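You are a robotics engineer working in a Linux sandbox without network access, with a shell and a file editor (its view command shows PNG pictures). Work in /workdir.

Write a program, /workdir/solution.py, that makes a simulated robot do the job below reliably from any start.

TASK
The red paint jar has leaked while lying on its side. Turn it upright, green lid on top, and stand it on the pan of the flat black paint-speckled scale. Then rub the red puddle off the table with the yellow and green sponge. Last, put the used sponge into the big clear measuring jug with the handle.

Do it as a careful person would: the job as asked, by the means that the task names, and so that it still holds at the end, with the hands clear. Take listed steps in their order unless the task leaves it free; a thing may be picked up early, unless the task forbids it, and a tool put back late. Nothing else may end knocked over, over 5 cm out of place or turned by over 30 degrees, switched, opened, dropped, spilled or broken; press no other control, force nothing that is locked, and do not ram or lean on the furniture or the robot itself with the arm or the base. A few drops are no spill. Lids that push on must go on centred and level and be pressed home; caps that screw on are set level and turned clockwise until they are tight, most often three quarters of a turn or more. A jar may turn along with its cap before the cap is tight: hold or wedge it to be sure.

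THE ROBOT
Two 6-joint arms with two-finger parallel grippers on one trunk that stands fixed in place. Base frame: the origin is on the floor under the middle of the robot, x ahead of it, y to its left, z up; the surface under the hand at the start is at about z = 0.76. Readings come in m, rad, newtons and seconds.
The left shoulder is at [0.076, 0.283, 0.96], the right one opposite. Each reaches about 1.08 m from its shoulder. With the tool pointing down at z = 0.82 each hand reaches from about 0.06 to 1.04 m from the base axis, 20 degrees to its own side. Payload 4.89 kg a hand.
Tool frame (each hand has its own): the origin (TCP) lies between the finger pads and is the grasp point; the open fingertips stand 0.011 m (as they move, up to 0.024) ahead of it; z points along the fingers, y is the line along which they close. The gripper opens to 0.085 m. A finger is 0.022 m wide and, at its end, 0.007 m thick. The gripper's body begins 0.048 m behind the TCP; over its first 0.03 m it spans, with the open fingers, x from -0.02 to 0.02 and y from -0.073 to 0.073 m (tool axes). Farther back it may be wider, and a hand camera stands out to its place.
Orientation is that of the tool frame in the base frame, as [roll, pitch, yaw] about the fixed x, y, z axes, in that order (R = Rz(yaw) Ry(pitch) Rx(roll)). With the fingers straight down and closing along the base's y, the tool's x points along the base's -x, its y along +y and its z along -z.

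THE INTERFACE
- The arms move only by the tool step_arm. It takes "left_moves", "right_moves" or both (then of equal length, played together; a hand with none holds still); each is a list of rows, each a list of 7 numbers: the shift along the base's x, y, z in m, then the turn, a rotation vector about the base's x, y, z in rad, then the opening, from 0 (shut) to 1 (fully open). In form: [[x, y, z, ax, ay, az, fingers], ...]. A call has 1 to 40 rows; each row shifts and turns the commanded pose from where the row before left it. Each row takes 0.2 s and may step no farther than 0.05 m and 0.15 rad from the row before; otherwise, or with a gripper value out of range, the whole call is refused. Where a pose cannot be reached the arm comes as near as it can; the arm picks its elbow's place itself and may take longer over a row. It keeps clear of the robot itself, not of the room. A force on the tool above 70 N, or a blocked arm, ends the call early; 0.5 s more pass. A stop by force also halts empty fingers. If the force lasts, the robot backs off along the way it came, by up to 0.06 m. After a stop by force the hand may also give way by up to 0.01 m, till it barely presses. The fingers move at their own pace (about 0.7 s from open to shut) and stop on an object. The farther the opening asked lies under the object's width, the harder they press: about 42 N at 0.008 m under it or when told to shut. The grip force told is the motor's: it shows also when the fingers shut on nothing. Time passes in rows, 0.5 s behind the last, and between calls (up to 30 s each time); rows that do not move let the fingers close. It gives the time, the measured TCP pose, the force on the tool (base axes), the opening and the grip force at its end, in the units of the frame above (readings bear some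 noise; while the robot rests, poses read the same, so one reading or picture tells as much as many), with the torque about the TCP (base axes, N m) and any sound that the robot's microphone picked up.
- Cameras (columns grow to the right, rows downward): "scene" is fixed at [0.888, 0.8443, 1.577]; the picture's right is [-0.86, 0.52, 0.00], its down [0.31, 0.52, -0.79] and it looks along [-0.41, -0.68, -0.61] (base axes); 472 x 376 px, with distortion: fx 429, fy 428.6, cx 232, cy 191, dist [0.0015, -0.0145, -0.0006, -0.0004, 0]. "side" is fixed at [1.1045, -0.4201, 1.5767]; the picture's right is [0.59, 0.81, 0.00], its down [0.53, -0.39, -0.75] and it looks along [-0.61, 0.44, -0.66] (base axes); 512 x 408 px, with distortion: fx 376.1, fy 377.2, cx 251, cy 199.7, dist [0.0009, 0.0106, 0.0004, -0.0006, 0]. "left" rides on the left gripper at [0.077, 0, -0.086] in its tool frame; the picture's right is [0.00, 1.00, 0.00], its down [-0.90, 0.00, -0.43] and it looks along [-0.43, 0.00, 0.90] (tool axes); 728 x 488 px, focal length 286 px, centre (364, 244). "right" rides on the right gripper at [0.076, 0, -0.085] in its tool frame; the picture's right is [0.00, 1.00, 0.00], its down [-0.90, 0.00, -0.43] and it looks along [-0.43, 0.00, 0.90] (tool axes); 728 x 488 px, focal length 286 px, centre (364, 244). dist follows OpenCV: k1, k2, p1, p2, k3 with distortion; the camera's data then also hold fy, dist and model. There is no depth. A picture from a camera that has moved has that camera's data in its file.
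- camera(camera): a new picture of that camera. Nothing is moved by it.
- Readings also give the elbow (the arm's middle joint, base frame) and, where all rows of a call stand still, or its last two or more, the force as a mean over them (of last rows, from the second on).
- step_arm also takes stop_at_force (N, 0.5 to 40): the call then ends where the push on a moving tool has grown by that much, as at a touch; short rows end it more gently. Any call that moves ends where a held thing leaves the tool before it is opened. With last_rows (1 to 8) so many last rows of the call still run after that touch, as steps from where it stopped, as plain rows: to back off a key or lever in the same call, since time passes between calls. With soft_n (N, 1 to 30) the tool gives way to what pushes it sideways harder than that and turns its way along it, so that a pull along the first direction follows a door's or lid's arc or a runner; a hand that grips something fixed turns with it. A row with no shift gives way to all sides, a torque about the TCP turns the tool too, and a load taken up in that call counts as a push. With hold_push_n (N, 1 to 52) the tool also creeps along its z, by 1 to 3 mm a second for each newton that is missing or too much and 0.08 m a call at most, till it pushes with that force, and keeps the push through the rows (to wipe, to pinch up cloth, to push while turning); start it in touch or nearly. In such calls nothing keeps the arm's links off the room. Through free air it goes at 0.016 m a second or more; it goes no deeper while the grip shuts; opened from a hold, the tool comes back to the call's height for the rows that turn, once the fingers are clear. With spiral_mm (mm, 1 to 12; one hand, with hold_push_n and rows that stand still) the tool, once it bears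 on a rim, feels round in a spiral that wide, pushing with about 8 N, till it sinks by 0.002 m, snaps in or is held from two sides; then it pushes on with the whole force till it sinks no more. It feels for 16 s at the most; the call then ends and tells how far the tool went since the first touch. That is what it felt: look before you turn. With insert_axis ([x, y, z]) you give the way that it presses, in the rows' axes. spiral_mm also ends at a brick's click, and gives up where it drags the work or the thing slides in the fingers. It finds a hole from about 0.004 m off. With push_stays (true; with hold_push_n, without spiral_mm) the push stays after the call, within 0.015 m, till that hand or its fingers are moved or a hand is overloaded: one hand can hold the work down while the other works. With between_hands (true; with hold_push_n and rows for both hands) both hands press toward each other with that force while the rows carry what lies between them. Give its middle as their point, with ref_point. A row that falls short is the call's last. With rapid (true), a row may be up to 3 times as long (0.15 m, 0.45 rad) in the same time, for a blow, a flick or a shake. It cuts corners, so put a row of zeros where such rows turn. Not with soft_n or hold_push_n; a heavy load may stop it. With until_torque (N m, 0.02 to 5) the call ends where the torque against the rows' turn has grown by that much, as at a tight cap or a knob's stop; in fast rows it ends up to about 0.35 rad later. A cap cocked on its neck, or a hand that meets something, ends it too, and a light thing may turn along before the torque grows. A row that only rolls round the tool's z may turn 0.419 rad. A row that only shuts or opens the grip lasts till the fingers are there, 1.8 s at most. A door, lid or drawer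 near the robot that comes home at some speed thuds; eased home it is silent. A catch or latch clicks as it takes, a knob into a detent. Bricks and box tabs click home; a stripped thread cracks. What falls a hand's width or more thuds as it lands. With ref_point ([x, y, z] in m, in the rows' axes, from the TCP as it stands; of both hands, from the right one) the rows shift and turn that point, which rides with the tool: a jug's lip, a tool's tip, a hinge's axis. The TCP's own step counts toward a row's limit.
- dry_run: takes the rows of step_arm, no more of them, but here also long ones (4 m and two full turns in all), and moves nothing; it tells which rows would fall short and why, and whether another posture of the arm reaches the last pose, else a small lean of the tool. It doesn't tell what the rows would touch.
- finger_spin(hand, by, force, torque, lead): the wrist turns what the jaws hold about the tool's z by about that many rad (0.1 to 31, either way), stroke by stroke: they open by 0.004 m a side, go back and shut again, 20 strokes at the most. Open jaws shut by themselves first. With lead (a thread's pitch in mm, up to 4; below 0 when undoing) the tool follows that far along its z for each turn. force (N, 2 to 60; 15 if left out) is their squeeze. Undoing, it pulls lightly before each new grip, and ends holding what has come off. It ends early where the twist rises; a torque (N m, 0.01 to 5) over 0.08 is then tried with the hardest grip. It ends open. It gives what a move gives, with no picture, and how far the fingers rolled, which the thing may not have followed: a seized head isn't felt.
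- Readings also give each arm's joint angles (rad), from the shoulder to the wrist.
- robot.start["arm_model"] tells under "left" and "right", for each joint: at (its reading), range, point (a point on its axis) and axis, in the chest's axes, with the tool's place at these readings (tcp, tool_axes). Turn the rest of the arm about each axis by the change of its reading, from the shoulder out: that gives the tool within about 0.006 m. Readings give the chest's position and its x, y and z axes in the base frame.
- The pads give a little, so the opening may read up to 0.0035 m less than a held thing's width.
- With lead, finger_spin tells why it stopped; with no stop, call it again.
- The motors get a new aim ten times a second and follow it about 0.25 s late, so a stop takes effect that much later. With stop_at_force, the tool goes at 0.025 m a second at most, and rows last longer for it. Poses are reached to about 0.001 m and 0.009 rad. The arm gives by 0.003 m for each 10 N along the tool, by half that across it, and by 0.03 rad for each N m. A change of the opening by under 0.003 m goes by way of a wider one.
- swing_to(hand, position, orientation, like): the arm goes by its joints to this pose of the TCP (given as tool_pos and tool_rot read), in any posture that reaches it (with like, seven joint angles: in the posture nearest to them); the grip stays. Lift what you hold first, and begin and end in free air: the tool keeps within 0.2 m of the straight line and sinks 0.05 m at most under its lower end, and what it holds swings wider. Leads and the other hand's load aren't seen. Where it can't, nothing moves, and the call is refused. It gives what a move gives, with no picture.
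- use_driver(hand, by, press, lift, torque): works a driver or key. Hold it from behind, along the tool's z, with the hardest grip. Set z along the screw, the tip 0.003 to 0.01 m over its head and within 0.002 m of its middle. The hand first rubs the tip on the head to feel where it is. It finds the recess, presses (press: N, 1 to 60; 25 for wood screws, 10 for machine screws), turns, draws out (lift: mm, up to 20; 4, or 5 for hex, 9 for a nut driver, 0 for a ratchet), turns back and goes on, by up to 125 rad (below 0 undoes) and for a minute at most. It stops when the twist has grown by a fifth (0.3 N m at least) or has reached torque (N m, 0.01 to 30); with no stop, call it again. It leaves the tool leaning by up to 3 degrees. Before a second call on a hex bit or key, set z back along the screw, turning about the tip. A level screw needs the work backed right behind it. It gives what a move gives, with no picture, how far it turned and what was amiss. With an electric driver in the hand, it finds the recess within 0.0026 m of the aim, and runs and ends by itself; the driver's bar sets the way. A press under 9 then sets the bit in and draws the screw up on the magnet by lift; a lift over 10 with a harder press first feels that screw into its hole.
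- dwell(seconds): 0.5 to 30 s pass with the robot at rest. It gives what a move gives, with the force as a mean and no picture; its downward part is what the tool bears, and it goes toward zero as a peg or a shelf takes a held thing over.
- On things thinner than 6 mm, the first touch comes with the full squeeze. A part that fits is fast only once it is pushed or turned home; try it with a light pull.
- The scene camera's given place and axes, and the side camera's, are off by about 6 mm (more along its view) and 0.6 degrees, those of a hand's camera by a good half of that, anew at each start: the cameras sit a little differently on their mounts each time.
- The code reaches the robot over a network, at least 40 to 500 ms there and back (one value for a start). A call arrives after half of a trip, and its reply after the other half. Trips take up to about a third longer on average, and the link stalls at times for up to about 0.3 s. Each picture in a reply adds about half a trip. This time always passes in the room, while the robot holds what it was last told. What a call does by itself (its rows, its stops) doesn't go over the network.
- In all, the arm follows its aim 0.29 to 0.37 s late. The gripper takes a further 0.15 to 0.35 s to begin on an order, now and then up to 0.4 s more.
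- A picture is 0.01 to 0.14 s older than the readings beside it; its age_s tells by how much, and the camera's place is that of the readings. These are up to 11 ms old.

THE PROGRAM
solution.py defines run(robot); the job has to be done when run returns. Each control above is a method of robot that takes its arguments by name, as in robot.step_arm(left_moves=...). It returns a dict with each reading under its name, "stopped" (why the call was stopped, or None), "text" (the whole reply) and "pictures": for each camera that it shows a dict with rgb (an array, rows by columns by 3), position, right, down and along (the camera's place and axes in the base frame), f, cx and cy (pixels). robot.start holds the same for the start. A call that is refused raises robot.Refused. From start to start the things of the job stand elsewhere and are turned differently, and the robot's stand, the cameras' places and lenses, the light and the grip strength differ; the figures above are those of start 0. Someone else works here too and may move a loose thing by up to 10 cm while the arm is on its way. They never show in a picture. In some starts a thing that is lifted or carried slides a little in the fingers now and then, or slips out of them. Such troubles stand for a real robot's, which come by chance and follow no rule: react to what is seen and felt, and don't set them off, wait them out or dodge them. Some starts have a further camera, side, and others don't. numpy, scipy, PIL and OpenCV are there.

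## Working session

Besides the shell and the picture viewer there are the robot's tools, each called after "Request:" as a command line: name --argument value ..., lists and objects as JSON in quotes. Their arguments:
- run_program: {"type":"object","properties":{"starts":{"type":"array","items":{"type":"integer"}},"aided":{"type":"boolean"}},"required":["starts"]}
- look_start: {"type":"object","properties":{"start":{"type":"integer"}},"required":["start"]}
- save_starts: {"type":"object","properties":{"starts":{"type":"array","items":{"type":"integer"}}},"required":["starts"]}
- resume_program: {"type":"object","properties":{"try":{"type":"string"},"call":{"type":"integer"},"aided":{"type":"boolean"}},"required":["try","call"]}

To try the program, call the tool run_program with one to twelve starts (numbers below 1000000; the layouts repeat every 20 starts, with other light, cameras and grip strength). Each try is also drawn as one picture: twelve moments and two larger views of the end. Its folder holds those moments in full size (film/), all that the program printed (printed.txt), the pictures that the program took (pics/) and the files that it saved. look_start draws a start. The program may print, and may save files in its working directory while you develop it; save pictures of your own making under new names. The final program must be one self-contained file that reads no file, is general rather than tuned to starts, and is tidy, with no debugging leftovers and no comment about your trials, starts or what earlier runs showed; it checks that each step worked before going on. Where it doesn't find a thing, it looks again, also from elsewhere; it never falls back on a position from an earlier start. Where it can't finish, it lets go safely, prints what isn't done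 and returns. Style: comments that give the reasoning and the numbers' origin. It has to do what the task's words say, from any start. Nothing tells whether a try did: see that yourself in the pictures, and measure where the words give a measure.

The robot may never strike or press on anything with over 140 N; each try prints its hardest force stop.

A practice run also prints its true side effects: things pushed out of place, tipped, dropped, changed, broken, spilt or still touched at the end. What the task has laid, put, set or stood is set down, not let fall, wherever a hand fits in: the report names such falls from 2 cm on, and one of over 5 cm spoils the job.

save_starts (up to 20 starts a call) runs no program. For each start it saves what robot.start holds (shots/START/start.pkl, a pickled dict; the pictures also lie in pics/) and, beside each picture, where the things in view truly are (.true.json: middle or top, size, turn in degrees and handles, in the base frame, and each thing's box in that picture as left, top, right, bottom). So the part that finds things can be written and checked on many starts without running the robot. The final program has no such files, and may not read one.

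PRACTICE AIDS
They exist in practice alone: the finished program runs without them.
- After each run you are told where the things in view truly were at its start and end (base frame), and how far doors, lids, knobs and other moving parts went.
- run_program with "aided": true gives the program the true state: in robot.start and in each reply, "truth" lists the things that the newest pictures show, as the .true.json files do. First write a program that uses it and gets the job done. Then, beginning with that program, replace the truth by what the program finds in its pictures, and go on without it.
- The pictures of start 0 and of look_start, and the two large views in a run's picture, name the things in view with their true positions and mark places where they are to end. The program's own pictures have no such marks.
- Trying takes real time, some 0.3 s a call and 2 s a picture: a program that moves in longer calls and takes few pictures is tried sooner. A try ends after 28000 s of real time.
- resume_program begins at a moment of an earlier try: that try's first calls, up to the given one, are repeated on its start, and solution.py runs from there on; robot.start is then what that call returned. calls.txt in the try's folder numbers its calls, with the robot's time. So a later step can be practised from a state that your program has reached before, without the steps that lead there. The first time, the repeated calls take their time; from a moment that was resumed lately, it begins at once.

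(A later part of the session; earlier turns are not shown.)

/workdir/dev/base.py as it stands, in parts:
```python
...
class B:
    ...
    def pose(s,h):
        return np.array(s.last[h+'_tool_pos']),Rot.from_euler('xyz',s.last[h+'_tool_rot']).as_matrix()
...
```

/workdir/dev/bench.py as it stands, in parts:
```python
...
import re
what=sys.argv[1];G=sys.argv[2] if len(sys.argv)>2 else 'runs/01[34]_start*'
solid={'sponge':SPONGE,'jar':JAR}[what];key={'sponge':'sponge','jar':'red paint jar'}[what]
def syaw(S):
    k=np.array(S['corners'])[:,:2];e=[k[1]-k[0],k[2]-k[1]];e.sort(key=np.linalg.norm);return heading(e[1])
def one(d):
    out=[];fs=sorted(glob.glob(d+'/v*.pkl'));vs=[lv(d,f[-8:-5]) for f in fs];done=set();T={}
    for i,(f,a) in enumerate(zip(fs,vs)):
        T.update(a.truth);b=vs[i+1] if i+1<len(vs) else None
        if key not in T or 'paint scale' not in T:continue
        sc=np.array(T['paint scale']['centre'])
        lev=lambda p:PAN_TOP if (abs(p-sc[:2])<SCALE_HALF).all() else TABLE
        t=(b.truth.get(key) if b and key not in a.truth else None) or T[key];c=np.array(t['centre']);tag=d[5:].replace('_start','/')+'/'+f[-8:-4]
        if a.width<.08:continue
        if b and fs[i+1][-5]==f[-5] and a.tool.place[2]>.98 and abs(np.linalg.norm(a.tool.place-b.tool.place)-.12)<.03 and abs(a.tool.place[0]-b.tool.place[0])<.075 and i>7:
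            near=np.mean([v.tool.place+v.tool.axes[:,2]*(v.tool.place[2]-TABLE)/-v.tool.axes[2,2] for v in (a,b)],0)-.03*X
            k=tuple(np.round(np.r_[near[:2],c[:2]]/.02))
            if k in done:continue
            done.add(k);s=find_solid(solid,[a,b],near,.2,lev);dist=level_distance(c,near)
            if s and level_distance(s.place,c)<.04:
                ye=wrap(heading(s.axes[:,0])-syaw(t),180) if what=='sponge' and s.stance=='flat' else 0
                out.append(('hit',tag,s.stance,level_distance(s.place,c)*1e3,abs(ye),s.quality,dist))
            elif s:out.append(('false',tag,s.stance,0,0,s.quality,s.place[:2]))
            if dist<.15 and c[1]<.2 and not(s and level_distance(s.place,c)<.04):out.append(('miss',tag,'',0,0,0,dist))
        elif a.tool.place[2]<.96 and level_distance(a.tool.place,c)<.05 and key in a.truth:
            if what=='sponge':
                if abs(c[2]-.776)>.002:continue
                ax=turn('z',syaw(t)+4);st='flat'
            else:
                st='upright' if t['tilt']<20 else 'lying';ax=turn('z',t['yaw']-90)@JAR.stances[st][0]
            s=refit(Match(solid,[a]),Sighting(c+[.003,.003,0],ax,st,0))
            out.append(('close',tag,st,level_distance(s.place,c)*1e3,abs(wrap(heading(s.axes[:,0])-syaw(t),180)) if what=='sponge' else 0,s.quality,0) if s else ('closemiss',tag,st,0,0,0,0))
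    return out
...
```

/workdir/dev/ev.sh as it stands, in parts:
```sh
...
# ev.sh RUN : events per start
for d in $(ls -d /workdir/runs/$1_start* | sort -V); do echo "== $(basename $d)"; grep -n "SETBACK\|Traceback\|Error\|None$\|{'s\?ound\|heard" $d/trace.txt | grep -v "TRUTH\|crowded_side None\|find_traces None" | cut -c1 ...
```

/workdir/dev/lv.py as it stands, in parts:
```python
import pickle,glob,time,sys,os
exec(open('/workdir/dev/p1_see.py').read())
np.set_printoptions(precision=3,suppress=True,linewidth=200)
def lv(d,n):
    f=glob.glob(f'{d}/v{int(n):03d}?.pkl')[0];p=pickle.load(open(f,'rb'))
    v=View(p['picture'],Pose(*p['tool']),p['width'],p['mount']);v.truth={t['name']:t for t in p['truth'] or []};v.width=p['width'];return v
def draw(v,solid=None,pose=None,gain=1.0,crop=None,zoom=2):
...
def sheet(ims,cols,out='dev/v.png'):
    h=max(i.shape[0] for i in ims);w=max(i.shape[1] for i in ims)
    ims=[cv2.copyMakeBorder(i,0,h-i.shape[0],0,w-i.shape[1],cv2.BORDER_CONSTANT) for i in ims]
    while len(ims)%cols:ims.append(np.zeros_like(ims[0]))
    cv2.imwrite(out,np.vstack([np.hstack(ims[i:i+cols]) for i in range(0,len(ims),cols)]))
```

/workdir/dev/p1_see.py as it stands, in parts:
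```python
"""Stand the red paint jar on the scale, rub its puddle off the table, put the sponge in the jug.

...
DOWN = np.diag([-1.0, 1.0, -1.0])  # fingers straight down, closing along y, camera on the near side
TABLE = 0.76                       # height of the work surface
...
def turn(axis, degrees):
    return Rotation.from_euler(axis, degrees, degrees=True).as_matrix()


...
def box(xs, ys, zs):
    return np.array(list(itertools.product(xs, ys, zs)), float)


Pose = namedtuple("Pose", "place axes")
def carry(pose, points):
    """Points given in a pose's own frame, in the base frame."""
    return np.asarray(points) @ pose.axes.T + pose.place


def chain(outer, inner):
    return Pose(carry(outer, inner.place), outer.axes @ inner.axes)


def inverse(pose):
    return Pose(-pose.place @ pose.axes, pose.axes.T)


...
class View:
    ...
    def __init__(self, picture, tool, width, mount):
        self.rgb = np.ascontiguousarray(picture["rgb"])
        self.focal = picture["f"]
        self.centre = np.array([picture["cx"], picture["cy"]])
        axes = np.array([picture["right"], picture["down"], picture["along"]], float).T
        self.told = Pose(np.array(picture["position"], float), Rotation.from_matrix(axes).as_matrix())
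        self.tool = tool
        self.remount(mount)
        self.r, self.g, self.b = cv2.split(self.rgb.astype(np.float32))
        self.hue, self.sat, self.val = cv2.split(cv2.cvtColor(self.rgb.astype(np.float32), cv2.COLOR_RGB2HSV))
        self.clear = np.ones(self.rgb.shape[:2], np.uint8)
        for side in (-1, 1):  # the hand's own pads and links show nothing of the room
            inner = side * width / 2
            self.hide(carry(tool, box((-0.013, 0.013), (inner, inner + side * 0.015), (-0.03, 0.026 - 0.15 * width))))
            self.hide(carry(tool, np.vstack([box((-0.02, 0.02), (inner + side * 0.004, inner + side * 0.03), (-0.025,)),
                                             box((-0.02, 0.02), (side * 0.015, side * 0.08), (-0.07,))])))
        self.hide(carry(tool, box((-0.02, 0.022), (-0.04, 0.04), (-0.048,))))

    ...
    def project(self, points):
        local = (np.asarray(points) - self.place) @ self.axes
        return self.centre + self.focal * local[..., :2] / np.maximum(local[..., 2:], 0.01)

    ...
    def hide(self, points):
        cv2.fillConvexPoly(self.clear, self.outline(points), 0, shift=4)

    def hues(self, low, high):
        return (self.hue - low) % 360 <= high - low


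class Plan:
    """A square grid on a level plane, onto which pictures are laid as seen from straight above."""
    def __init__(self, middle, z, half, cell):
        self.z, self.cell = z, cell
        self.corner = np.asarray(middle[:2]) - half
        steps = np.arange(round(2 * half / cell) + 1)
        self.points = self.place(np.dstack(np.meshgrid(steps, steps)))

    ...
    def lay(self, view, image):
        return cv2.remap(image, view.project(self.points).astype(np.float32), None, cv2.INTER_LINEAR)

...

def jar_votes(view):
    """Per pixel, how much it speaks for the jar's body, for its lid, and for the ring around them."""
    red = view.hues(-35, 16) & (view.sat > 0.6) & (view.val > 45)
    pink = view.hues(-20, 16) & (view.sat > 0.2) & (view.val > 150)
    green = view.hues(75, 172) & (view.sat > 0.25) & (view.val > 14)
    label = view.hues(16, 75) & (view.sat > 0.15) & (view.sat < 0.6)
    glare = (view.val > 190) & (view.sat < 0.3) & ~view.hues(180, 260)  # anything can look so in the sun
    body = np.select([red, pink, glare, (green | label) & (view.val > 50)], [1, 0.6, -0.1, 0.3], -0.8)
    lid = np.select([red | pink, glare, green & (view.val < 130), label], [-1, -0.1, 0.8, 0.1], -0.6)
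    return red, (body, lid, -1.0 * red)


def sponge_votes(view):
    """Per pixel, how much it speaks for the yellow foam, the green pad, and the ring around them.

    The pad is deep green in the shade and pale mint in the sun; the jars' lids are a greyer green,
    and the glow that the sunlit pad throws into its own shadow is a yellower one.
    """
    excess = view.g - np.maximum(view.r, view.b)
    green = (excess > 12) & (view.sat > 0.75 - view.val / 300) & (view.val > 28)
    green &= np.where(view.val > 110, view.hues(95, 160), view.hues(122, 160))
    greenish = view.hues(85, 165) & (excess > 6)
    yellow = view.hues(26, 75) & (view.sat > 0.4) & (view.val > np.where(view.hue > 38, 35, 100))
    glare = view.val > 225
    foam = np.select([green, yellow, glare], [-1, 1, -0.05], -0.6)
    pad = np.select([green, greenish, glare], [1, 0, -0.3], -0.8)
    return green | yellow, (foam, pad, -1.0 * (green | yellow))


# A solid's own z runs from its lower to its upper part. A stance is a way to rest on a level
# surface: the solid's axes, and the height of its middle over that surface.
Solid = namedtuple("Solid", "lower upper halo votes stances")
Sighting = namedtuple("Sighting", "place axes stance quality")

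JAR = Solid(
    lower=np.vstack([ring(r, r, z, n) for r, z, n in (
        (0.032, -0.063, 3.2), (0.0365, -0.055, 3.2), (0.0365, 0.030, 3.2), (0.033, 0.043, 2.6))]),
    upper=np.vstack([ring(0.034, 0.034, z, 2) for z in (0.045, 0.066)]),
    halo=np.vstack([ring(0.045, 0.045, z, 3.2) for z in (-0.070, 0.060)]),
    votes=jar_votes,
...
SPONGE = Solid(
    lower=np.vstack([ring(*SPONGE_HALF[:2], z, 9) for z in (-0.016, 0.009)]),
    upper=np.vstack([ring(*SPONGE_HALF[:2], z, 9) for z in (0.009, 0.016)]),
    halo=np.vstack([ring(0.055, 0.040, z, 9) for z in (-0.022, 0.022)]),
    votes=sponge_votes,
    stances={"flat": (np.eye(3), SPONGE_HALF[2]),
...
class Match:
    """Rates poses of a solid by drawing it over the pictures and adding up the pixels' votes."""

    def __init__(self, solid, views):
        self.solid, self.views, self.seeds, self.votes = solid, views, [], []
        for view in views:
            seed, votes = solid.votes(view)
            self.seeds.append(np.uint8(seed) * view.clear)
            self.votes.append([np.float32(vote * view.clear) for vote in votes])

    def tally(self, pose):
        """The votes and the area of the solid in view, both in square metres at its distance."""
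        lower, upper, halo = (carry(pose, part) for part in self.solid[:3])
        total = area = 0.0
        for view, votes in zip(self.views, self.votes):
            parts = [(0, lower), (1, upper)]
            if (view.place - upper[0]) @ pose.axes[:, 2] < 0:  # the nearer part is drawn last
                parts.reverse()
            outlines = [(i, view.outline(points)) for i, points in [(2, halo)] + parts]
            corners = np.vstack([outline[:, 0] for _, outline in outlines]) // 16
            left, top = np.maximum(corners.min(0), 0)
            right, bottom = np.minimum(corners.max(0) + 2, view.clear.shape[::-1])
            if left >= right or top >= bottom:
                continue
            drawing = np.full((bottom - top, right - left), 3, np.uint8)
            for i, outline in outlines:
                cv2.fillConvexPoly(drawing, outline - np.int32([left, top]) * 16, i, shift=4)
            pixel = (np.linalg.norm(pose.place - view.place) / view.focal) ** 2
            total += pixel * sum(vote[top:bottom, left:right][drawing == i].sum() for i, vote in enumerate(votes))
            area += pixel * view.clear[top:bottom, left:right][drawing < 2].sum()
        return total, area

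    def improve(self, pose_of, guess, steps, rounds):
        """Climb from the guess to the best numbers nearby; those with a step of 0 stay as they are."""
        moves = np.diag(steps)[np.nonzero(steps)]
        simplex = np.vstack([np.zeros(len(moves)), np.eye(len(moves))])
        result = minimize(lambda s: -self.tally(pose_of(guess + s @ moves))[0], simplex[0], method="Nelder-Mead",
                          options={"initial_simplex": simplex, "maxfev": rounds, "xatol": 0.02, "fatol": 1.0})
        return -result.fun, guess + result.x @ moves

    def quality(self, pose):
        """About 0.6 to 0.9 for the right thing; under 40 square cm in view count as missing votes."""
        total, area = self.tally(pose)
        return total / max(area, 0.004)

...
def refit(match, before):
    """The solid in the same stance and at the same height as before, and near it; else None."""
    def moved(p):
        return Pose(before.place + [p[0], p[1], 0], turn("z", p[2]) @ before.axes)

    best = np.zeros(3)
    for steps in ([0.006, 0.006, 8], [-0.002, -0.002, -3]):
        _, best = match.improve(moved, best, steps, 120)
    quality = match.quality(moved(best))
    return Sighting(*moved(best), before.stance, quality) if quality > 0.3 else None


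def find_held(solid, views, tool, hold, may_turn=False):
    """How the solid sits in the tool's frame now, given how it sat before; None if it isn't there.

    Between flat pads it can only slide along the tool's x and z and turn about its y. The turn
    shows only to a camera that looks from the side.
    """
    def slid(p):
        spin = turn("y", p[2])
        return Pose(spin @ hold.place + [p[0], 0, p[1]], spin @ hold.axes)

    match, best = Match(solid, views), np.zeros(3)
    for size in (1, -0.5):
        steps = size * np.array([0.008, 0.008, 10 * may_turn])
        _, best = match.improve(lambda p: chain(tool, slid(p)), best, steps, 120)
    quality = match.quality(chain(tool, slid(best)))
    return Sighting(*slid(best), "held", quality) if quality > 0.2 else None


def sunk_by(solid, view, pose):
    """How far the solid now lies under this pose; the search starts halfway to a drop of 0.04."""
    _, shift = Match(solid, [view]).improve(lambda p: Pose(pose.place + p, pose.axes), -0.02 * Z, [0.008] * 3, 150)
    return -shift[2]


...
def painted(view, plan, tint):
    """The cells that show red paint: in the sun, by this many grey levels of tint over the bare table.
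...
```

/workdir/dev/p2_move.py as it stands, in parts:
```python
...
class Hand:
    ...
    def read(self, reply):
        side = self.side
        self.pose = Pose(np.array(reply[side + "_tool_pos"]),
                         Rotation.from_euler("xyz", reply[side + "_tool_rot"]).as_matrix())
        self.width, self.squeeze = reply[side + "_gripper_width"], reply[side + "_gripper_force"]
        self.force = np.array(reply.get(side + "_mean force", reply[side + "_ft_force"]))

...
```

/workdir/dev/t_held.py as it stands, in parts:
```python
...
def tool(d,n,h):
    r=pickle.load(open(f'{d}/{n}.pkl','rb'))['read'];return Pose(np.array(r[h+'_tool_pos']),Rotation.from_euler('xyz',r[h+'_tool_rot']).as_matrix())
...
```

View /workdir/dev/v.png

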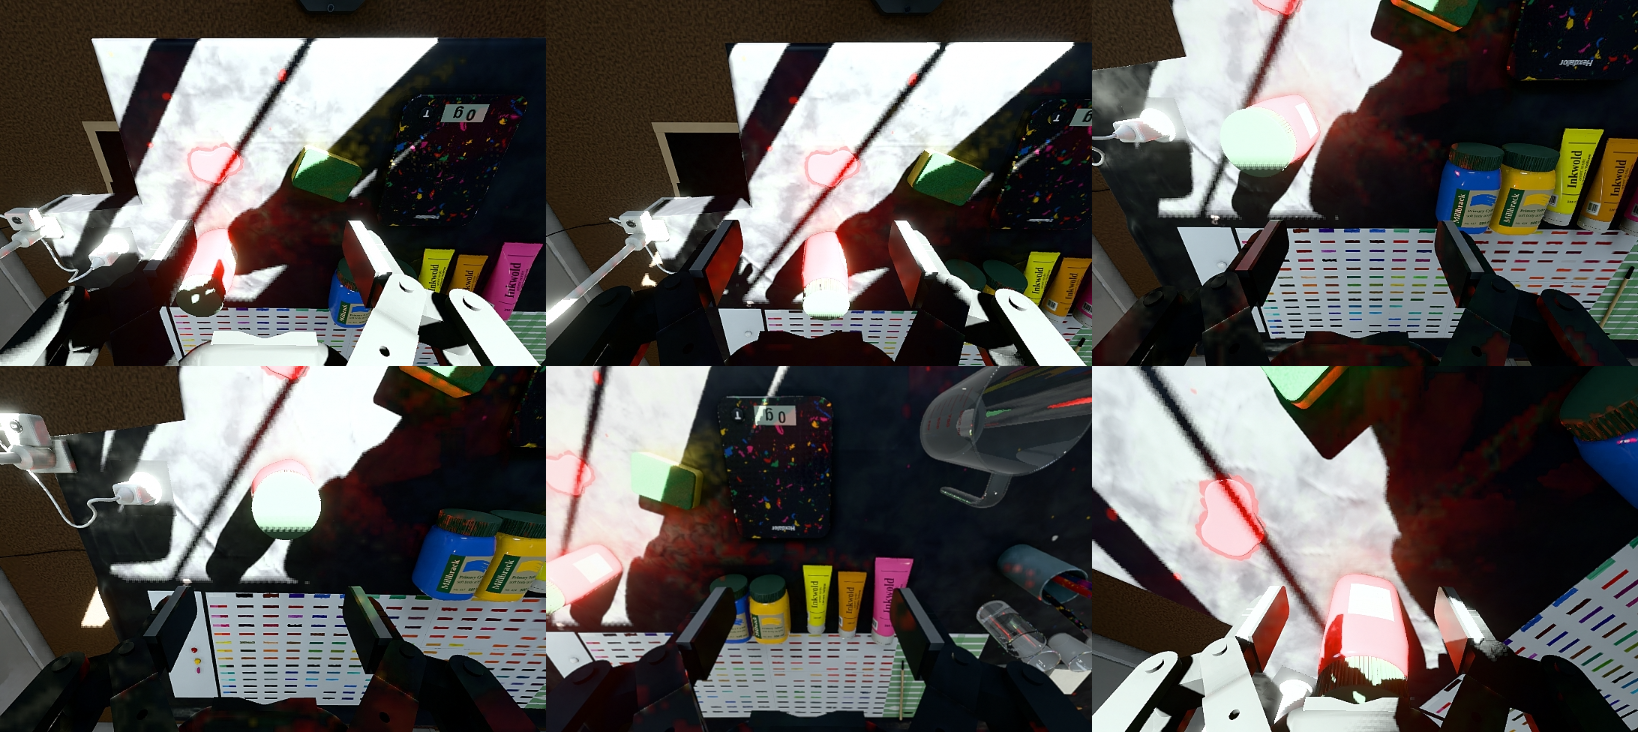

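```bash
cd /workdir && python - <<'E'
p=open('dev/p1_see.py').read()
p=p.replace('''        self.clear = np.ones(self.rgb.shape[:2], np.uint8)
''','''        # In the sun all colours are pale. What remains is R against G, beyond the light's own cast.
        self.sunlit = (self.val > 170) & (self.sat < 0.45)
        cast = np.median((self.r - self.g)[self.sunlit]) if self.sunlit.any() else 0
        self.blush = cv2.blur(self.r - self.g, (3, 3))
        self.blush -= np.clip(self.blush, *sorted((0, np.clip(cast, -12, 20))))
        self.clear = np.ones(self.rgb.shape[:2], np.uint8)
''')
old=p[p.index('def jar_votes('):p.index("# A solid's own z runs")]
new='''def jar_votes(view):
    """Per pixel, how much it speaks for the jar's body, for its lid, and for the ring around them.

    A dim red may be the jar's dark side, but also the glow that it throws onto the table.
    """
    reddish = view.hues(-35, 16) & (view.sat > 0.45) & (view.val > 45)
    red = (reddish & (view.val > 80)) | (view.sunlit & (view.blush > 18) & view.hues(-30, 25))
    green = view.hues(75, 172) & (view.sat > 0.25) & (view.val > 14)
    mint = view.sunlit & (view.blush < -7)
    label = view.hues(16, 75) & (view.sat > 0.15) & (view.sat < 0.6)
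    glare = view.sunlit & ~view.hues(180, 260)  # anything can look so in the sun
    body = np.select([red, reddish, glare, (green | label) & (view.val > 50)], [1, 0.2, -0.1, 0.3], -0.8)
    lid = np.select([red, reddish, mint, glare, green, label], [-1, -0.6, 0.8, -0.1, 0.8, 0.1], -0.6)
    return red, (body, lid, -1.0 * red)


def sponge_votes(view):
    """Per pixel, how much it speaks for the yellow foam, the green pad, and the ring around them.

    The pad is deep green in the shade and pale mint in the sun. The jars' lids are a greyer green,
    the pad's glow on the table a yellower one, and paint tubes a purer yellow than the foam.
    """
    excess = view.g - np.maximum(view.r, view.b)
    deep = (excess > 12) & (view.sat > 0.75 - view.val / 300) & (view.val > 28)
    green = (deep & view.hues(116, 160)) | (view.sunlit & (view.blush < -7) & (view.g > view.b + 3))
    green |= deep & (view.val > 110) & view.hues(95, 160)
    greenish = view.hues(85, 165) & (excess > 6)
    yellowish = view.hues(26, 75) & (view.sat > 0.4) & (view.val > 35)
    paint = yellowish & (view.sat > 0.85) & (view.val > 100)
    yellow = yellowish & ~paint & (view.val > 80)
    white = view.rgb.min(2) > 245  # overexposed: says nothing
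    foam = np.select([green | paint, yellow, yellowish, view.val > 225], [-1, 1, 0.3, -0.05], -0.6)
    pad = np.select([green, greenish | white, view.val > 225], [1, 0, -0.4], -0.8)
    return green | yellow, (foam, pad, -1.0 * (green | yellow | paint))


'''
p=p.replace(old,new)
open('dev/p1_see.py','w').write(p)
E
time python dev/bench.py sponge 2>&1 | sed 's/np.float64//g'; time python dev/bench.py jar 2>&1 | sed 's/np.float64//g'
```

```text
hit 80 err mm [ 2.084  3.886 20.819] yaw [ 0.669  2.619 88.658] q [0.543 0.653 0.781 0.906]
  low q [('014/14/019r', 'flat', (0.54)), ('014/23/028r', 'flat', (0.57)), ('014/16/026r', 'flat', (0.61)), ('014/14/031r', 'flat', (0.61)), ('014/14/018r', 'flat', (0.62))]
  far [('014/26/035r', 'flat', (20.8), 89), ('014/25/096r', 'flat', (14.9), 65), ('014/23/018r', 'flat', (12.8), 1), ('013/2/018r', 'flat', (7.4), 1), ('014/16/015l', 'flat', (6.9), 0)]
close 27 err mm [2.371 2.766 3.122] yaw [0.547 1.651 2.882] q [0.659 0.792 0.83  0.912]
  low q [('014/23/026r', 'flat', (0.66)), ('014/15/030r', 'flat', (0.77)), ('013/2/026r', 'flat', (0.78)), ('014/24/036r', 'flat', (0.8)), ('014/21/050r', 'flat', (0.81))]
  far [('014/23/052r', 'flat', (3.0), 2), ('013/0/035r', 'flat', (3.1), 1), ('014/23/042r', 'flat', (2.6), 2), ('014/23/048r', 'flat', (2.5), 2), ('014/23/064r', 'flat', (2.8), 1)]
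false 0 []
miss [('miss', '014/16/043r', (0.01)), ('miss', '014/16/045r', (0.06)), ('miss', '014/16/048r', (0.05)), ('miss', '014/16/050r', (0.06)), ('miss', '014/16/054r', (0.12)), ('miss', '014/16/056r', (0.06)), ('miss', '014/16/062r', (0.08)), ('miss', '014/16/063r', (0.1)), ('miss', '014/16/074r', (0.11)), ('miss', '014/16/076r', (0.11))]
hit 60 err mm [0.664 1.395 4.469] yaw [0. 0. 0.] q [0.388 0.55  0.705 0.752]
  low q [('014/14/020r', 'upright', (0.39)), ('014/17/010r', 'lying', (0.45)), ('014/16/010r', 'lying', (0.49)), ('013/0/009r', 'lying', (0.52)), ('013/13/009r', 'lying', (0.53))]
  far [('014/17/010r', 'lying', (4.5), 0), ('014/14/020r', 'upright', (2.4), 0), ('014/16/010r', 'lying', (2.3), 0), ('013/0/009r', 'lying', (1.8), 0), ('014/18/009r', 'lying', (1.6), 0)]
close 32 err mm [1.065 1.618 2.087] yaw [0. 0. 0.] q [0.531 0.591 0.656 0.724]
  low q [('013/13/013r', 'lying', (0.53)), ('014/24/013r', 'lying', (0.55)), ('014/27/013r', 'lying', (0.59)), ('013/0/013r', 'lying', (0.59)), ('014/17/017r', 'lying', (0.6))]
  far [('013/0/013r', 'lying', (2.1), 0), ('014/16/018r', 'lying', (1.9), 0), ('013/0/014r', 'lying', (1.7), 0), ('013/2/014r', 'lying', (1.6), 0), ('014/16/017r', 'lying', (1.5), 0)]
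false 38 [('014/14/019r', 'lying', (0.57), array([ 0.573, -0.322])), ('014/14/024r', 'lying', (0.53), array([ 0.582, -0.303])), ('014/14/029r', 'lying', (0.49), array([ 0.587, -0.3  ])), ('014/25/098r', 'lying', (0.48), array([ 0.554, -0.262])), ('014/25/110l', 'lying', (0.48), array([0.821, 0.315])), ('014/27/036l', 'lying', (0.47), array([0.771, 0.267])), ('014/14/018r', 'lying', (0.46), array([ 0.573, -0.324])), ('014/26/037r', 'lying', (0.45), array([ 0.6  , -0.283]))]
miss [('miss', '014/14/018r', (0.15)), ('miss', '014/14/024r', (0.12)), ('miss', '014/14/029r', (0.08))]
real	0m45.994s
user	1m22.999s
sys	0m2.833s

real	0m33.841s
user	1m0.583s
sys	0m2.578s
```

```bash
cd /workdir && python - <<'E'
p=open('dev/p1_see.py').read()
old=p[p.index('    reddish = view.hues(-35'):p.index('    return red, (body, lid')]
new='''    reddish = view.hues(-35, 16) & (view.sat > 0.45) & (view.val > 45)
    red = reddish & view.hues(-18, 16) & (view.val > 80)
    pink = view.sunlit & (view.blush > 18) & view.hues(-30, 25)
    green = view.hues(75, 172) & (view.sat > 0.25) & (view.val > 14) & (view.val < 170)
    mint = view.sunlit & (view.blush < -7)
    label = view.hues(16, 75) & (view.sat > 0.15) & (view.sat < 0.6) & ~view.sunlit
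    body = np.select([red, pink, reddish, view.white, (green | label) & (view.val > 50), view.sunlit],
                     [1, 0.8, 0.1, 0, 0.3, -0.4], -0.8)
    lid = np.select([red | pink, green | mint, view.white | label], [-1.5, 1.2, 0], -1)
'''
p=p.replace(old,new).replace('return red, (body, lid, -1.0 * red)','return red | pink, (body, lid, -1.0 * (red | pink))')
p=p.replace('''    white = view.rgb.min(2) > 245  # overexposed: says nothing
''','').replace('greenish | white,','greenish | view.white,')
p=p.replace('''        cast = np.median((self.r''','''        self.white = self.rgb.min(2) > 245  # overexposed, so it says nothing
        cast = np.median((self.r''')
open('dev/p1_see.py','w').write(p)
E
time python dev/bench.py jar 2>&1 | sed 's/np.float64//g'
```

```text
hit 60 err mm [0.621 1.377 4.255] yaw [0. 0. 0.] q [0.329 0.608 0.954 1.034]
  low q [('014/14/020r', 'upright', (0.33)), ('014/17/010r', 'lying', (0.5)), ('014/16/010r', 'lying', (0.56)), ('013/0/009r', 'lying', (0.57)), ('014/27/009r', 'lying', (0.59))]
  far [('014/17/010r', 'lying', (4.3), 0), ('014/16/010r', 'lying', (2.4), 0), ('014/18/009r', 'lying', (1.8), 0), ('013/0/009r', 'lying', (1.7), 0), ('013/13/009r', 'lying', (1.4), 0)]
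close 32 err mm [0.947 1.352 2.021] yaw [0. 0. 0.] q [0.633 0.72  0.816 0.894]
  low q [('013/13/013r', 'lying', (0.63)), ('014/24/013r', 'lying', (0.64)), ('013/0/013r', 'lying', (0.72)), ('014/27/013r', 'lying', (0.72)), ('014/17/017r', 'lying', (0.72))]
  far [('013/0/013r', 'lying', (2.0), 0), ('014/16/018r', 'lying', (1.6), 0), ('013/0/014r', 'lying', (1.6), 0), ('014/23/013r', 'lying', (1.4), 0), ('013/2/014r', 'lying', (1.3), 0)]
false 19 [('014/14/018r', 'upright', (0.59), array([ 0.618, -0.15 ])), ('014/25/098r', 'lying', (0.45), array([ 0.556, -0.262])), ('014/14/031r', 'lying', (0.44), array([ 0.648, -0.181])), ('014/23/058r', 'lying', (0.43), array([ 0.653, -0.209])), ('014/26/031r', 'upright', (0.42), array([ 0.601, -0.201])), ('014/16/036r', 'upright', (0.42), array([ 0.531, -0.19 ])), ('014/23/028r', 'lying', (0.41), array([ 0.656, -0.207])), ('014/14/029r', 'lying', (0.4), array([ 0.58 , -0.304]))]
miss [('miss', '014/14/018r', (0.15)), ('miss', '014/14/024r', (0.12)), ('miss', '014/14/029r', (0.08))]
real	0m36.166s
user	1m4.257s
sys	0m2.548s
```

```bash
cd /workdir && python - <<'E'
exec(open('/workdir/dev/lv.py').read())
ims=[];im2=[];c=np.array([.768,-.329,.823]);pose=Pose(c,turn('z',20))
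for n in (20,21,24,25,29,30):
    v=lv('runs/014_start14',n);ims.append(draw(v,JAR,pose,crop=(c,93),zoom=1)); ims[-1]=cv2.resize(ims[-1],None,fx=1.5,fy=1.5)
    print(n,Match(JAR,[v]).quality(pose),[v.rgb[int(q[1]),int(q[0])] for q in [np.clip(v.project(c+[0,0,.066]),0,487)]])
    _,(b,l,_)=jar_votes(v);v.rgb=np.uint8(np.dstack([(b>.5)*255,(l>.5)*255,v.white*200]));im2.append(cv2.resize(draw(v,JAR,pose,crop=(c,93),zoom=1),None,fx=1.5,fy=1.5))
sheet(ims+im2,6)
E
```

```text
20 0.5817592592592593 [array([232, 255, 242], dtype=uint8)]
21 -0.07055963798902375 [array([240, 255, 252], dtype=uint8)]
24 0.31045239440264594 [array([223, 247, 234], dtype=uint8)]
25 0.36695418568141785 [array([239, 255, 250], dtype=uint8)]
29 -0.33775371382389163 [array([245, 255, 255], dtype=uint8)]
30 0.16826027567366197 [array([249, 255, 255], dtype=uint8)]
```

View /workdir/dev/v.png

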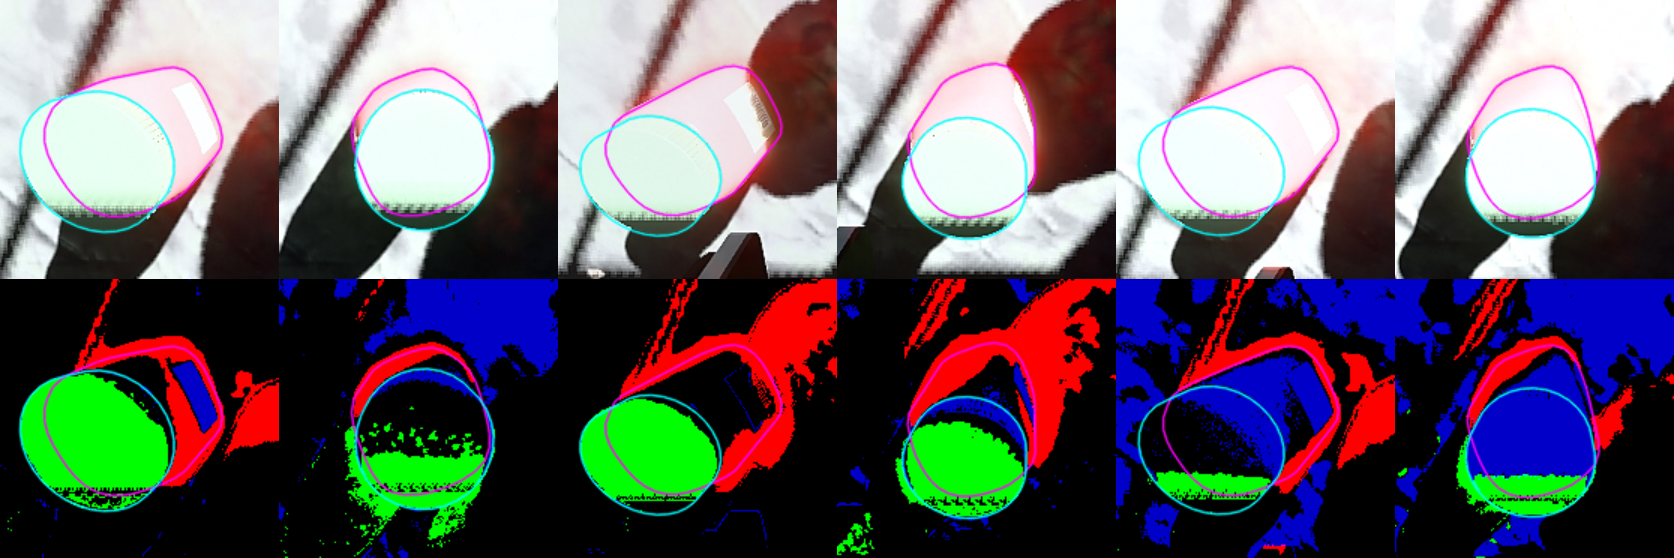

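```bash
cd /workdir && python - <<'E'
p=open('dev/p1_see.py').read()
p=p.replace("self.white = self.rgb.min(2) > 245  # overexposed, so it says nothing","self.white = (self.val > 250) & (self.sat < 0.08)  # overexposed, so it says little")
p=p.replace("(view.blush > 18) & view.hues(-30, 25)","(view.blush > 12) & view.hues(-40, 25)")
open('dev/p1_see.py','w').write(p)
p=open('dev/bench.py').read()
p=p.replace("done.add(k);s=find_solid","""done.add(k)
            if what=='jar':
                for v in (a,b):
                    v.hide(sc*[1,1,0]+[0,-.369,.76]+box((-.045,.045),(-.055,.055),(0,)))
                    if 'sponge' in T and T['sponge']['centre'][2]<.79:v.hide(carry(Pose(np.array(T['sponge']['centre']),turn('z',syaw(T['sponge']))),SPONGE.halo))
            s=find_solid""")
open('dev/bench.py','w').write(p)
E
python dev/bench.py jar 2>&1 | sed 's/np.float64//g';python dev/bench.py sponge 2>&1 | sed 's/np.float64//g'
```

```text
hit 63 err mm [ 0.612  1.387 24.444] yaw [0. 0. 0.] q [0.327 0.576 0.94  1.034]
  low q [('014/14/019r', 'upright', (0.33)), ('014/14/082r', 'lying', (0.44)), ('014/17/010r', 'lying', (0.5)), ('014/14/024r', 'upright', (0.51)), ('014/16/010r', 'lying', (0.56))]
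  far [('014/14/082r', 'lying', (24.4), 0), ('014/17/010r', 'lying', (4.3), 0), ('014/16/010r', 'lying', (2.2), 0), ('014/18/009r', 'lying', (1.8), 0), ('013/0/009r', 'lying', (1.7), 0)]
close 32 err mm [0.924 1.515 2.171] yaw [0. 0. 0.] q [0.633 0.72  0.815 0.888]
  low q [('013/13/013r', 'lying', (0.63)), ('014/24/013r', 'lying', (0.64)), ('013/0/013r', 'lying', (0.72)), ('014/27/013r', 'lying', (0.72)), ('014/17/017r', 'lying', (0.72))]
  far [('013/0/013r', 'lying', (2.2), 0), ('013/0/014r', 'lying', (1.8), 0), ('014/16/018r', 'lying', (1.7), 0), ('014/23/014r', 'lying', (1.5), 0), ('014/23/013r', 'lying', (1.5), 0)]
false 2 [('014/14/055r', 'lying', (0.35), array([ 0.717, -0.317])), ('014/14/022r', 'lying', (0.34), array([ 0.701, -0.239]))]
miss [('miss', '014/14/018r', (0.15)), ('miss', '014/14/029r', (0.08))]
hit 80 err mm [ 2.084  3.886 20.819] yaw [ 0.692  2.619 88.658] q [0.545 0.653 0.781 0.906]
  low q [('014/14/019r', 'flat', (0.55)), ('014/23/028r', 'flat', (0.57)), ('014/16/026r', 'flat', (0.61)), ('014/14/031r', 'flat', (0.61)), ('014/14/018r', 'flat', (0.64))]
  far [('014/26/035r', 'flat', (20.8), 89), ('014/25/096r', 'flat', (14.9), 65), ('014/23/018r', 'flat', (12.8), 1), ('013/2/018r', 'flat', (7.4), 1), ('014/16/015l', 'flat', (6.9), 0)]
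close 27 err mm [2.371 2.766 3.122] yaw [0.775 1.665 3.206] q [0.66  0.792 0.83  0.912]
  low q [('014/23/026r', 'flat', (0.66)), ('014/15/030r', 'flat', (0.77)), ('013/2/026r', 'flat', (0.78)), ('014/24/036r', 'flat', (0.8)), ('014/21/050r', 'flat', (0.81))]
  far [('014/23/052r', 'flat', (3.0), 2), ('013/0/035r', 'flat', (3.1), 1), ('014/23/042r', 'flat', (2.6), 2), ('014/23/048r', 'flat', (2.5), 2), ('014/23/064r', 'flat', (2.8), 1)]
false 0 []
miss [('miss', '014/16/043r', (0.01)), ('miss', '014/16/045r', (0.06)), ('miss', '014/16/048r', (0.05)), ('miss', '014/16/050r', (0.06)), ('miss', '014/16/054r', (0.12)), ('miss', '014/16/056r', (0.06)), ('miss', '014/16/062r', (0.08)), ('miss', '014/16/063r', (0.1)), ('miss', '014/16/074r', (0.11)), ('miss', '014/16/076r', (0.11))]
```

```bash
cd /workdir && python - <<'E'
p=open('dev/p1_see.py').read()
p=p.replace("return Sighting(*moved(best), before.stance, quality) if quality > 0.3 else None","return Sighting(*moved(best), before.stance, quality) if quality > 0.4 else None")
p=p.replace('''    def __init__(self, solid, views):
        self.solid, self.views, self.seeds, self.votes = solid, views, [], []
''','''    def __init__(self, solid, views, anchor=None):
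        self.solid, self.views, self.seeds, self.votes = solid, views, [], []
        self.anchor = anchor  # if given, pixels keep the size that they have at this place
''')
p=p.replace("pixel = (np.linalg.norm(pose.place - view.place) / view.focal) ** 2\n            total","pixel = (np.linalg.norm((pose.place if self.anchor is None else self.anchor) - view.place) / view.focal) ** 2\n            total")
old=p[p.index('def find_held('):p.index('def sunk_by(')]
new='''def find_held(solid, view, tool, hold, may_turn=False):
    """How the solid sits in the tool's frame: as before, unless the picture clearly shows otherwise.

    Between flat pads it can only slide along the tool's x and z, by 0.03 at most before it falls,
    and turn about its y. The turn shows only to a camera that looks from the side.
    """
    def slid(p):
        spin = turn("y", p[2])
        return Pose(spin @ hold.place + np.clip([p[0], 0, p[1]], -0.03, 0.03), spin @ hold.axes)

    match, best = Match(solid, [view], carry(tool, hold.place)), np.zeros(3)
    for size in (1, -0.5):
        steps = size * np.array([0.008, 0.008, 10 * may_turn])
        _, best = match.improve(lambda p: chain(tool, slid(p)), best, steps, 120)
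    before, now = (match.quality(chain(tool, pose)) for pose in (hold, slid(best)))
    return slid(best) if now > max(before + 0.12, 0.5) and abs(best[:2]).max() < 0.03 else hold


'''
p=p.replace(old,new)
p=p.replace('''    _, shift = Match(solid, [view]).improve(lambda p: Pose(pose.place + p, pose.axes), -0.02 * Z, [0.008] * 3, 150)
''','''    match = Match(solid, [view], pose.place)
    _, shift = match.improve(lambda p: Pose(pose.place + p, pose.axes), -0.02 * Z, [0.008] * 3, 150)
''')
open('dev/p1_see.py','w').write(p)
E
cat > dev/bheld.py <<'E'
exec(open('/workdir/dev/lv.py').read())
import re
from multiprocessing import Pool
np.set_printoptions(precision=0,suppress=True,linewidth=220)
def one(d):
    out=[];t=open(d+'/trace.txt').read()
    for m in re.finditer(r'look v(\d+)(.)\n.*= find_held',t):
        v=lv(d,m[1]);w=v.width
        if w>.075:continue
        if w>.06:
            kind='jar';T=v.truth.get('red paint jar');solid=JAR
            if not T:continue
            ax=turn('z',T['yaw'])
        elif w>.03:kind='spR';T=v.truth.get('sponge');solid=SPONGE;ax=v.tool.axes@DOWN
        else:kind='spL';T=v.truth.get('sponge');solid=SPONGE;ax=v.tool.axes@np.array([[0,1,0],[0,0,-1],[-1,0,0.]])
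        if not T:continue
        h=chain(inverse(v.tool),Pose(np.array(T['centre']),ax));h=Pose(h.place*[1,0,1],h.axes)
        r=[]
        for off in([0,0,0],[.012,0,0],[-.012,0,0],[0,0,-.012]):
            g=Pose(h.place+off,h.axes);r.append((find_held(solid,v,v.tool,g).place-h.place)[[0,2]]*1e3)
        out.append((kind,d[5:].replace('_start','/')+'/'+m[1],np.concatenate(r),Match(solid,[v]).quality(chain(v.tool,h))))
    return out
R=sum(Pool(2).map(one,sorted(glob.glob(sys.argv[1] if len(sys.argv)>1 else 'runs/01[34]_start*'))),[])
for k in('jar','spR','spL'):
    r=[x for x in R if x[0]==k];A=np.array([x[2] for x in r]);print(k,len(r),'median',np.median(A,0),'q',np.round(np.percentile([x[3] for x in r],[0,50,100])*100))
    for x in sorted(r,key=lambda x:-abs(x[2][:2]).max()-abs(x[2]).max())[:5]:print('  ',x[1],x[2],round(x[3],2))
E
python dev/bheld.py
```

```text
jar 27 median [  0.   0.  -1.  -0. -12.   0.  -1.  -1.] q [ -5. 102. 113.]
   013/13/015 [ -5.  -3.  -5.  -3. -12.   0.  -5.  -3.] 0.86
   014/24/015 [ -3.  -1.  -3.  -1. -12.   0.  -3.  -1.] 0.99
   014/19/015 [ -2.   2.  -2.   2. -12.   0.  -2.   2.] 0.91
   013/0/015 [  0.   0.  -1.   1. -12.   0.  -1.   1.] 1.13
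   013/12/015 [  0.   0.  -3.  -3. -12.   0.  -3.  -3.] 1.07
spR 38 median [ 0.  0.  5. -3.  5. -3.  5. -3.] q [51. 72. 80.]
   014/21/053 [  0.   0.   5.  -2.   5.  -2.   0. -12.] 0.72
   014/23/027 [  0.   0.  12.   0. -12.   0.   0. -12.] 0.51
   014/23/031 [  0.   0.   5.  -3. -12.   0.   5.  -3.] 0.53
   014/23/035 [  0.   0.   5.  -3. -12.   0.   4.  -3.] 0.55
   014/23/039 [  0.   0.   5.  -3. -12.   0.   5.  -3.] 0.56
spL 12 median [  0.   0.   4.  -5.   1.  -6.   0. -12.] q [38. 49. 56.]
   013/0/049 [  0.   0.   2.  -5.   2.  -5.   0. -12.] 0.5
   013/12/033 [  0.   0.   3.  -8.   3.  -9.   0. -12.] 0.48
   013/13/033 [  0.   0.   2.  -5.   2.  -5.   0. -12.] 0.56
   013/2/033 [  0.   0.  12.   0.  -0.  -5.   0. -12.] 0.49
   014/15/037 [  0.   0.   1.  -9.   1.  -8.   0. -12.] 0.49
```

```bash
cd /workdir && grep "find_traces\|sunk_by\|sponge_shows" runs/014_start*/trace.txt | sed 's/runs.014_//;s/.trace.txt//' | awk '{k=$1; sub(/:.*/,"",k); $1="";$2=""; a[k]=a[k] " |" substr($0,1,90)} END{for(k in a)print k,a[k]}' | sed 's/[0-9.]* = //g' | cut -c1-260
python - <<'E'
exec(open('/workdir/dev/lv.py').read())
import re
ims=[]
for d in sorted(glob.glob('runs/01[34]_start*')):
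    t=open(d+'/trace.txt').read();m=re.search(r'look v(\d+)r\n.*= find_traces',t)
    if not m:continue
    c=np.array(re.findall(r'find puddle Patch\(place=array\(\[(.*?)\]',t)[-1].split(','),float)
    v=lv(d,m[1]);ims.append(draw(v,crop=(c,130),zoom=1))
sheet(ims,6)
E
```

```text
start24  | find_traces None | sunk_by 0.007630126723017983 | sunk_by 0.04657096264089451 | sponge_shows 0.002636
start15  | find_traces None | sunk_by 0.01583115496796456 | sunk_by 0.049510187975661715 | sponge_shows 0.00262
start25  | find_traces None | sunk_by 0.005113163072078765 | sunk_by 0.04775094547488487 | sponge_shows 0.002564
start26  | find_traces Patch(place=array([ 0.606, -0.351, 0.76 ]), half=array([0.012, 0.012]), ar | find_traces None | sunk_by 0.018903577289655728 | sunk_by 0.03400203797847562 | sponge_shows 0.0025599999999999998
start17  | find_traces None | sunk_by 0.005314114065700516 | sunk_by 0.05354353605993453 | sponge_shows 0.0024879999999999998
start27  | find_traces None | sunk_by 0.0074500682028238886 | sunk_by 0.04843046610386129 | sponge_shows 0.0025239999999999998
start19  | find_traces None | sunk_by 0.0032134541557713205 | sunk_by 0.02262795872981314 | sponge_shows 0.0026119999999999997
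start21  | find_traces None | sunk_by 0.0009317232827820952 | sunk_by 0.047296656172940446 | sponge_shows 0.002324
```

View /workdir/dev/v.png

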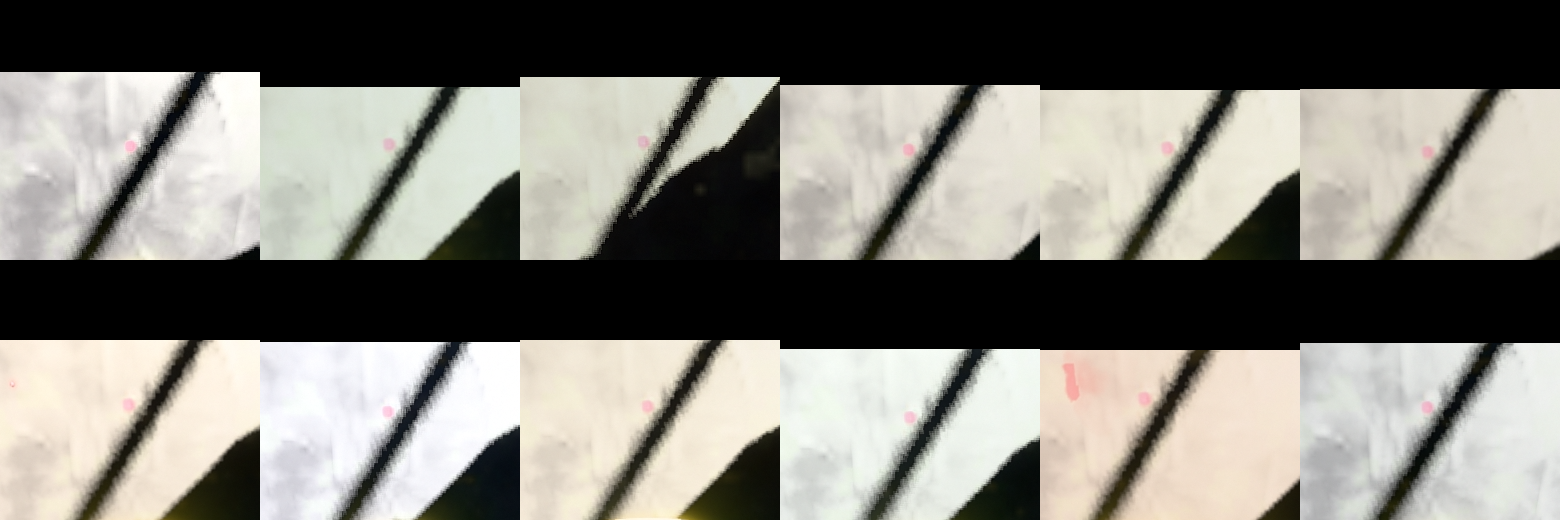

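```bash
cd /workdir && for d in runs/01[34]_start*; do echo -n "${d:5} "; grep "= find puddle" $d/trace.txt | head -3 | sed 's/.*place=array(\[//;s/, *0.76 *\]), half=array(\[/ h /;s/\]), area=np.float64(/ a /;s/))//' | cut -c1-44 | tr '\n' '|'; echo; done
python - <<'E'
exec(open('/workdir/dev/lv.py').read())
ims=[]
for s,ns in((26,(22,23)),(23,(22,23)),(16,(26,27))):
  for n in ns:
    v=lv(f'runs/014_start{s}',n);c=np.array(v.truth['paint scale']['centre'] if 'paint scale' in v.truth else last);last=c;c=c*[1,1,0]+[0,-.369,.76]
    plan=Plan(c,TABLE,.09,.0007);ims.append(plan.lay(v,v.rgb)[...,::-1]);ims.append(np.dstack([np.uint8(painted(v,plan,20))*255]*3))
sheet(ims,6)
E
```

```text
013_start0  0.548, -0.268 h 0.038, 0.05  a 0.0059159999| 0.553, -0.269 h 0.041, 0.049 a 0.0058839999|
013_start12  0.601, -0.268 h 0.039, 0.05  a 0.0060079999| 0.605, -0.268 h 0.042, 0.048 a 0.0058239999|
013_start13  0.599, -0.217 h 0.037, 0.049 a 0.00594| 0.606, -0.215 h 0.043, 0.05  a 0.006572|
013_start2  0.6  , -0.318 h 0.038, 0.05  a 0.00614| 0.602, -0.319 h 0.038, 0.049 a 0.005716|
014_start14  0.599, -0.318 h 0.037, 0.05  a 0.005912|
014_start15  0.6  , -0.266 h 0.038, 0.048 a 0.005744| 0.603, -0.267 h 0.039, 0.047 a 0.005412|
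014_start16  0.55 , -0.267 h 0.038, 0.049 a 0.005888| 0.555, -0.268 h 0.043, 0.047 a 0.005672|
014_start17  0.549, -0.268 h 0.037, 0.05  a 0.005788| 0.551, -0.268 h 0.038, 0.048 a 0.005704|
014_start18  0.555, -0.306 h 0.035, 0.036 a 0.0023279999| 0.555, -0.318 h 0.042, 0.048 a 0.005816|
014_start19  0.601, -0.268 h 0.039, 0.05  a 0.006056| 0.605, -0.268 h 0.042, 0.048 a 0.005728|
014_start21  0.601, -0.267 h 0.037, 0.049 a 0.005752| 0.601, -0.268 h 0.038, 0.049 a 0.0056479999|
014_start23  0.658, -0.24  h 0.044, 0.04  a 0.003188| 0.661, -0.249 h 0.043, 0.039 a 0.003568|
014_start24  0.6  , -0.267 h 0.038, 0.049 a 0.0059| 0.604, -0.267 h 0.04 , 0.048 a 0.0056679999|
014_start25  0.596, -0.267 h 0.042, 0.049 a 0.0060279999| 0.598, -0.269 h 0.044, 0.048 a 0.0059|
014_start26  0.602, -0.318 h 0.038, 0.05  a 0.006064| 0.608, -0.305 h 0.036, 0.033 a 0.002068|
014_start27  0.55 , -0.318 h 0.038, 0.05  a 0.005908| 0.553, -0.318 h 0.041, 0.048 a 0.005788|
```

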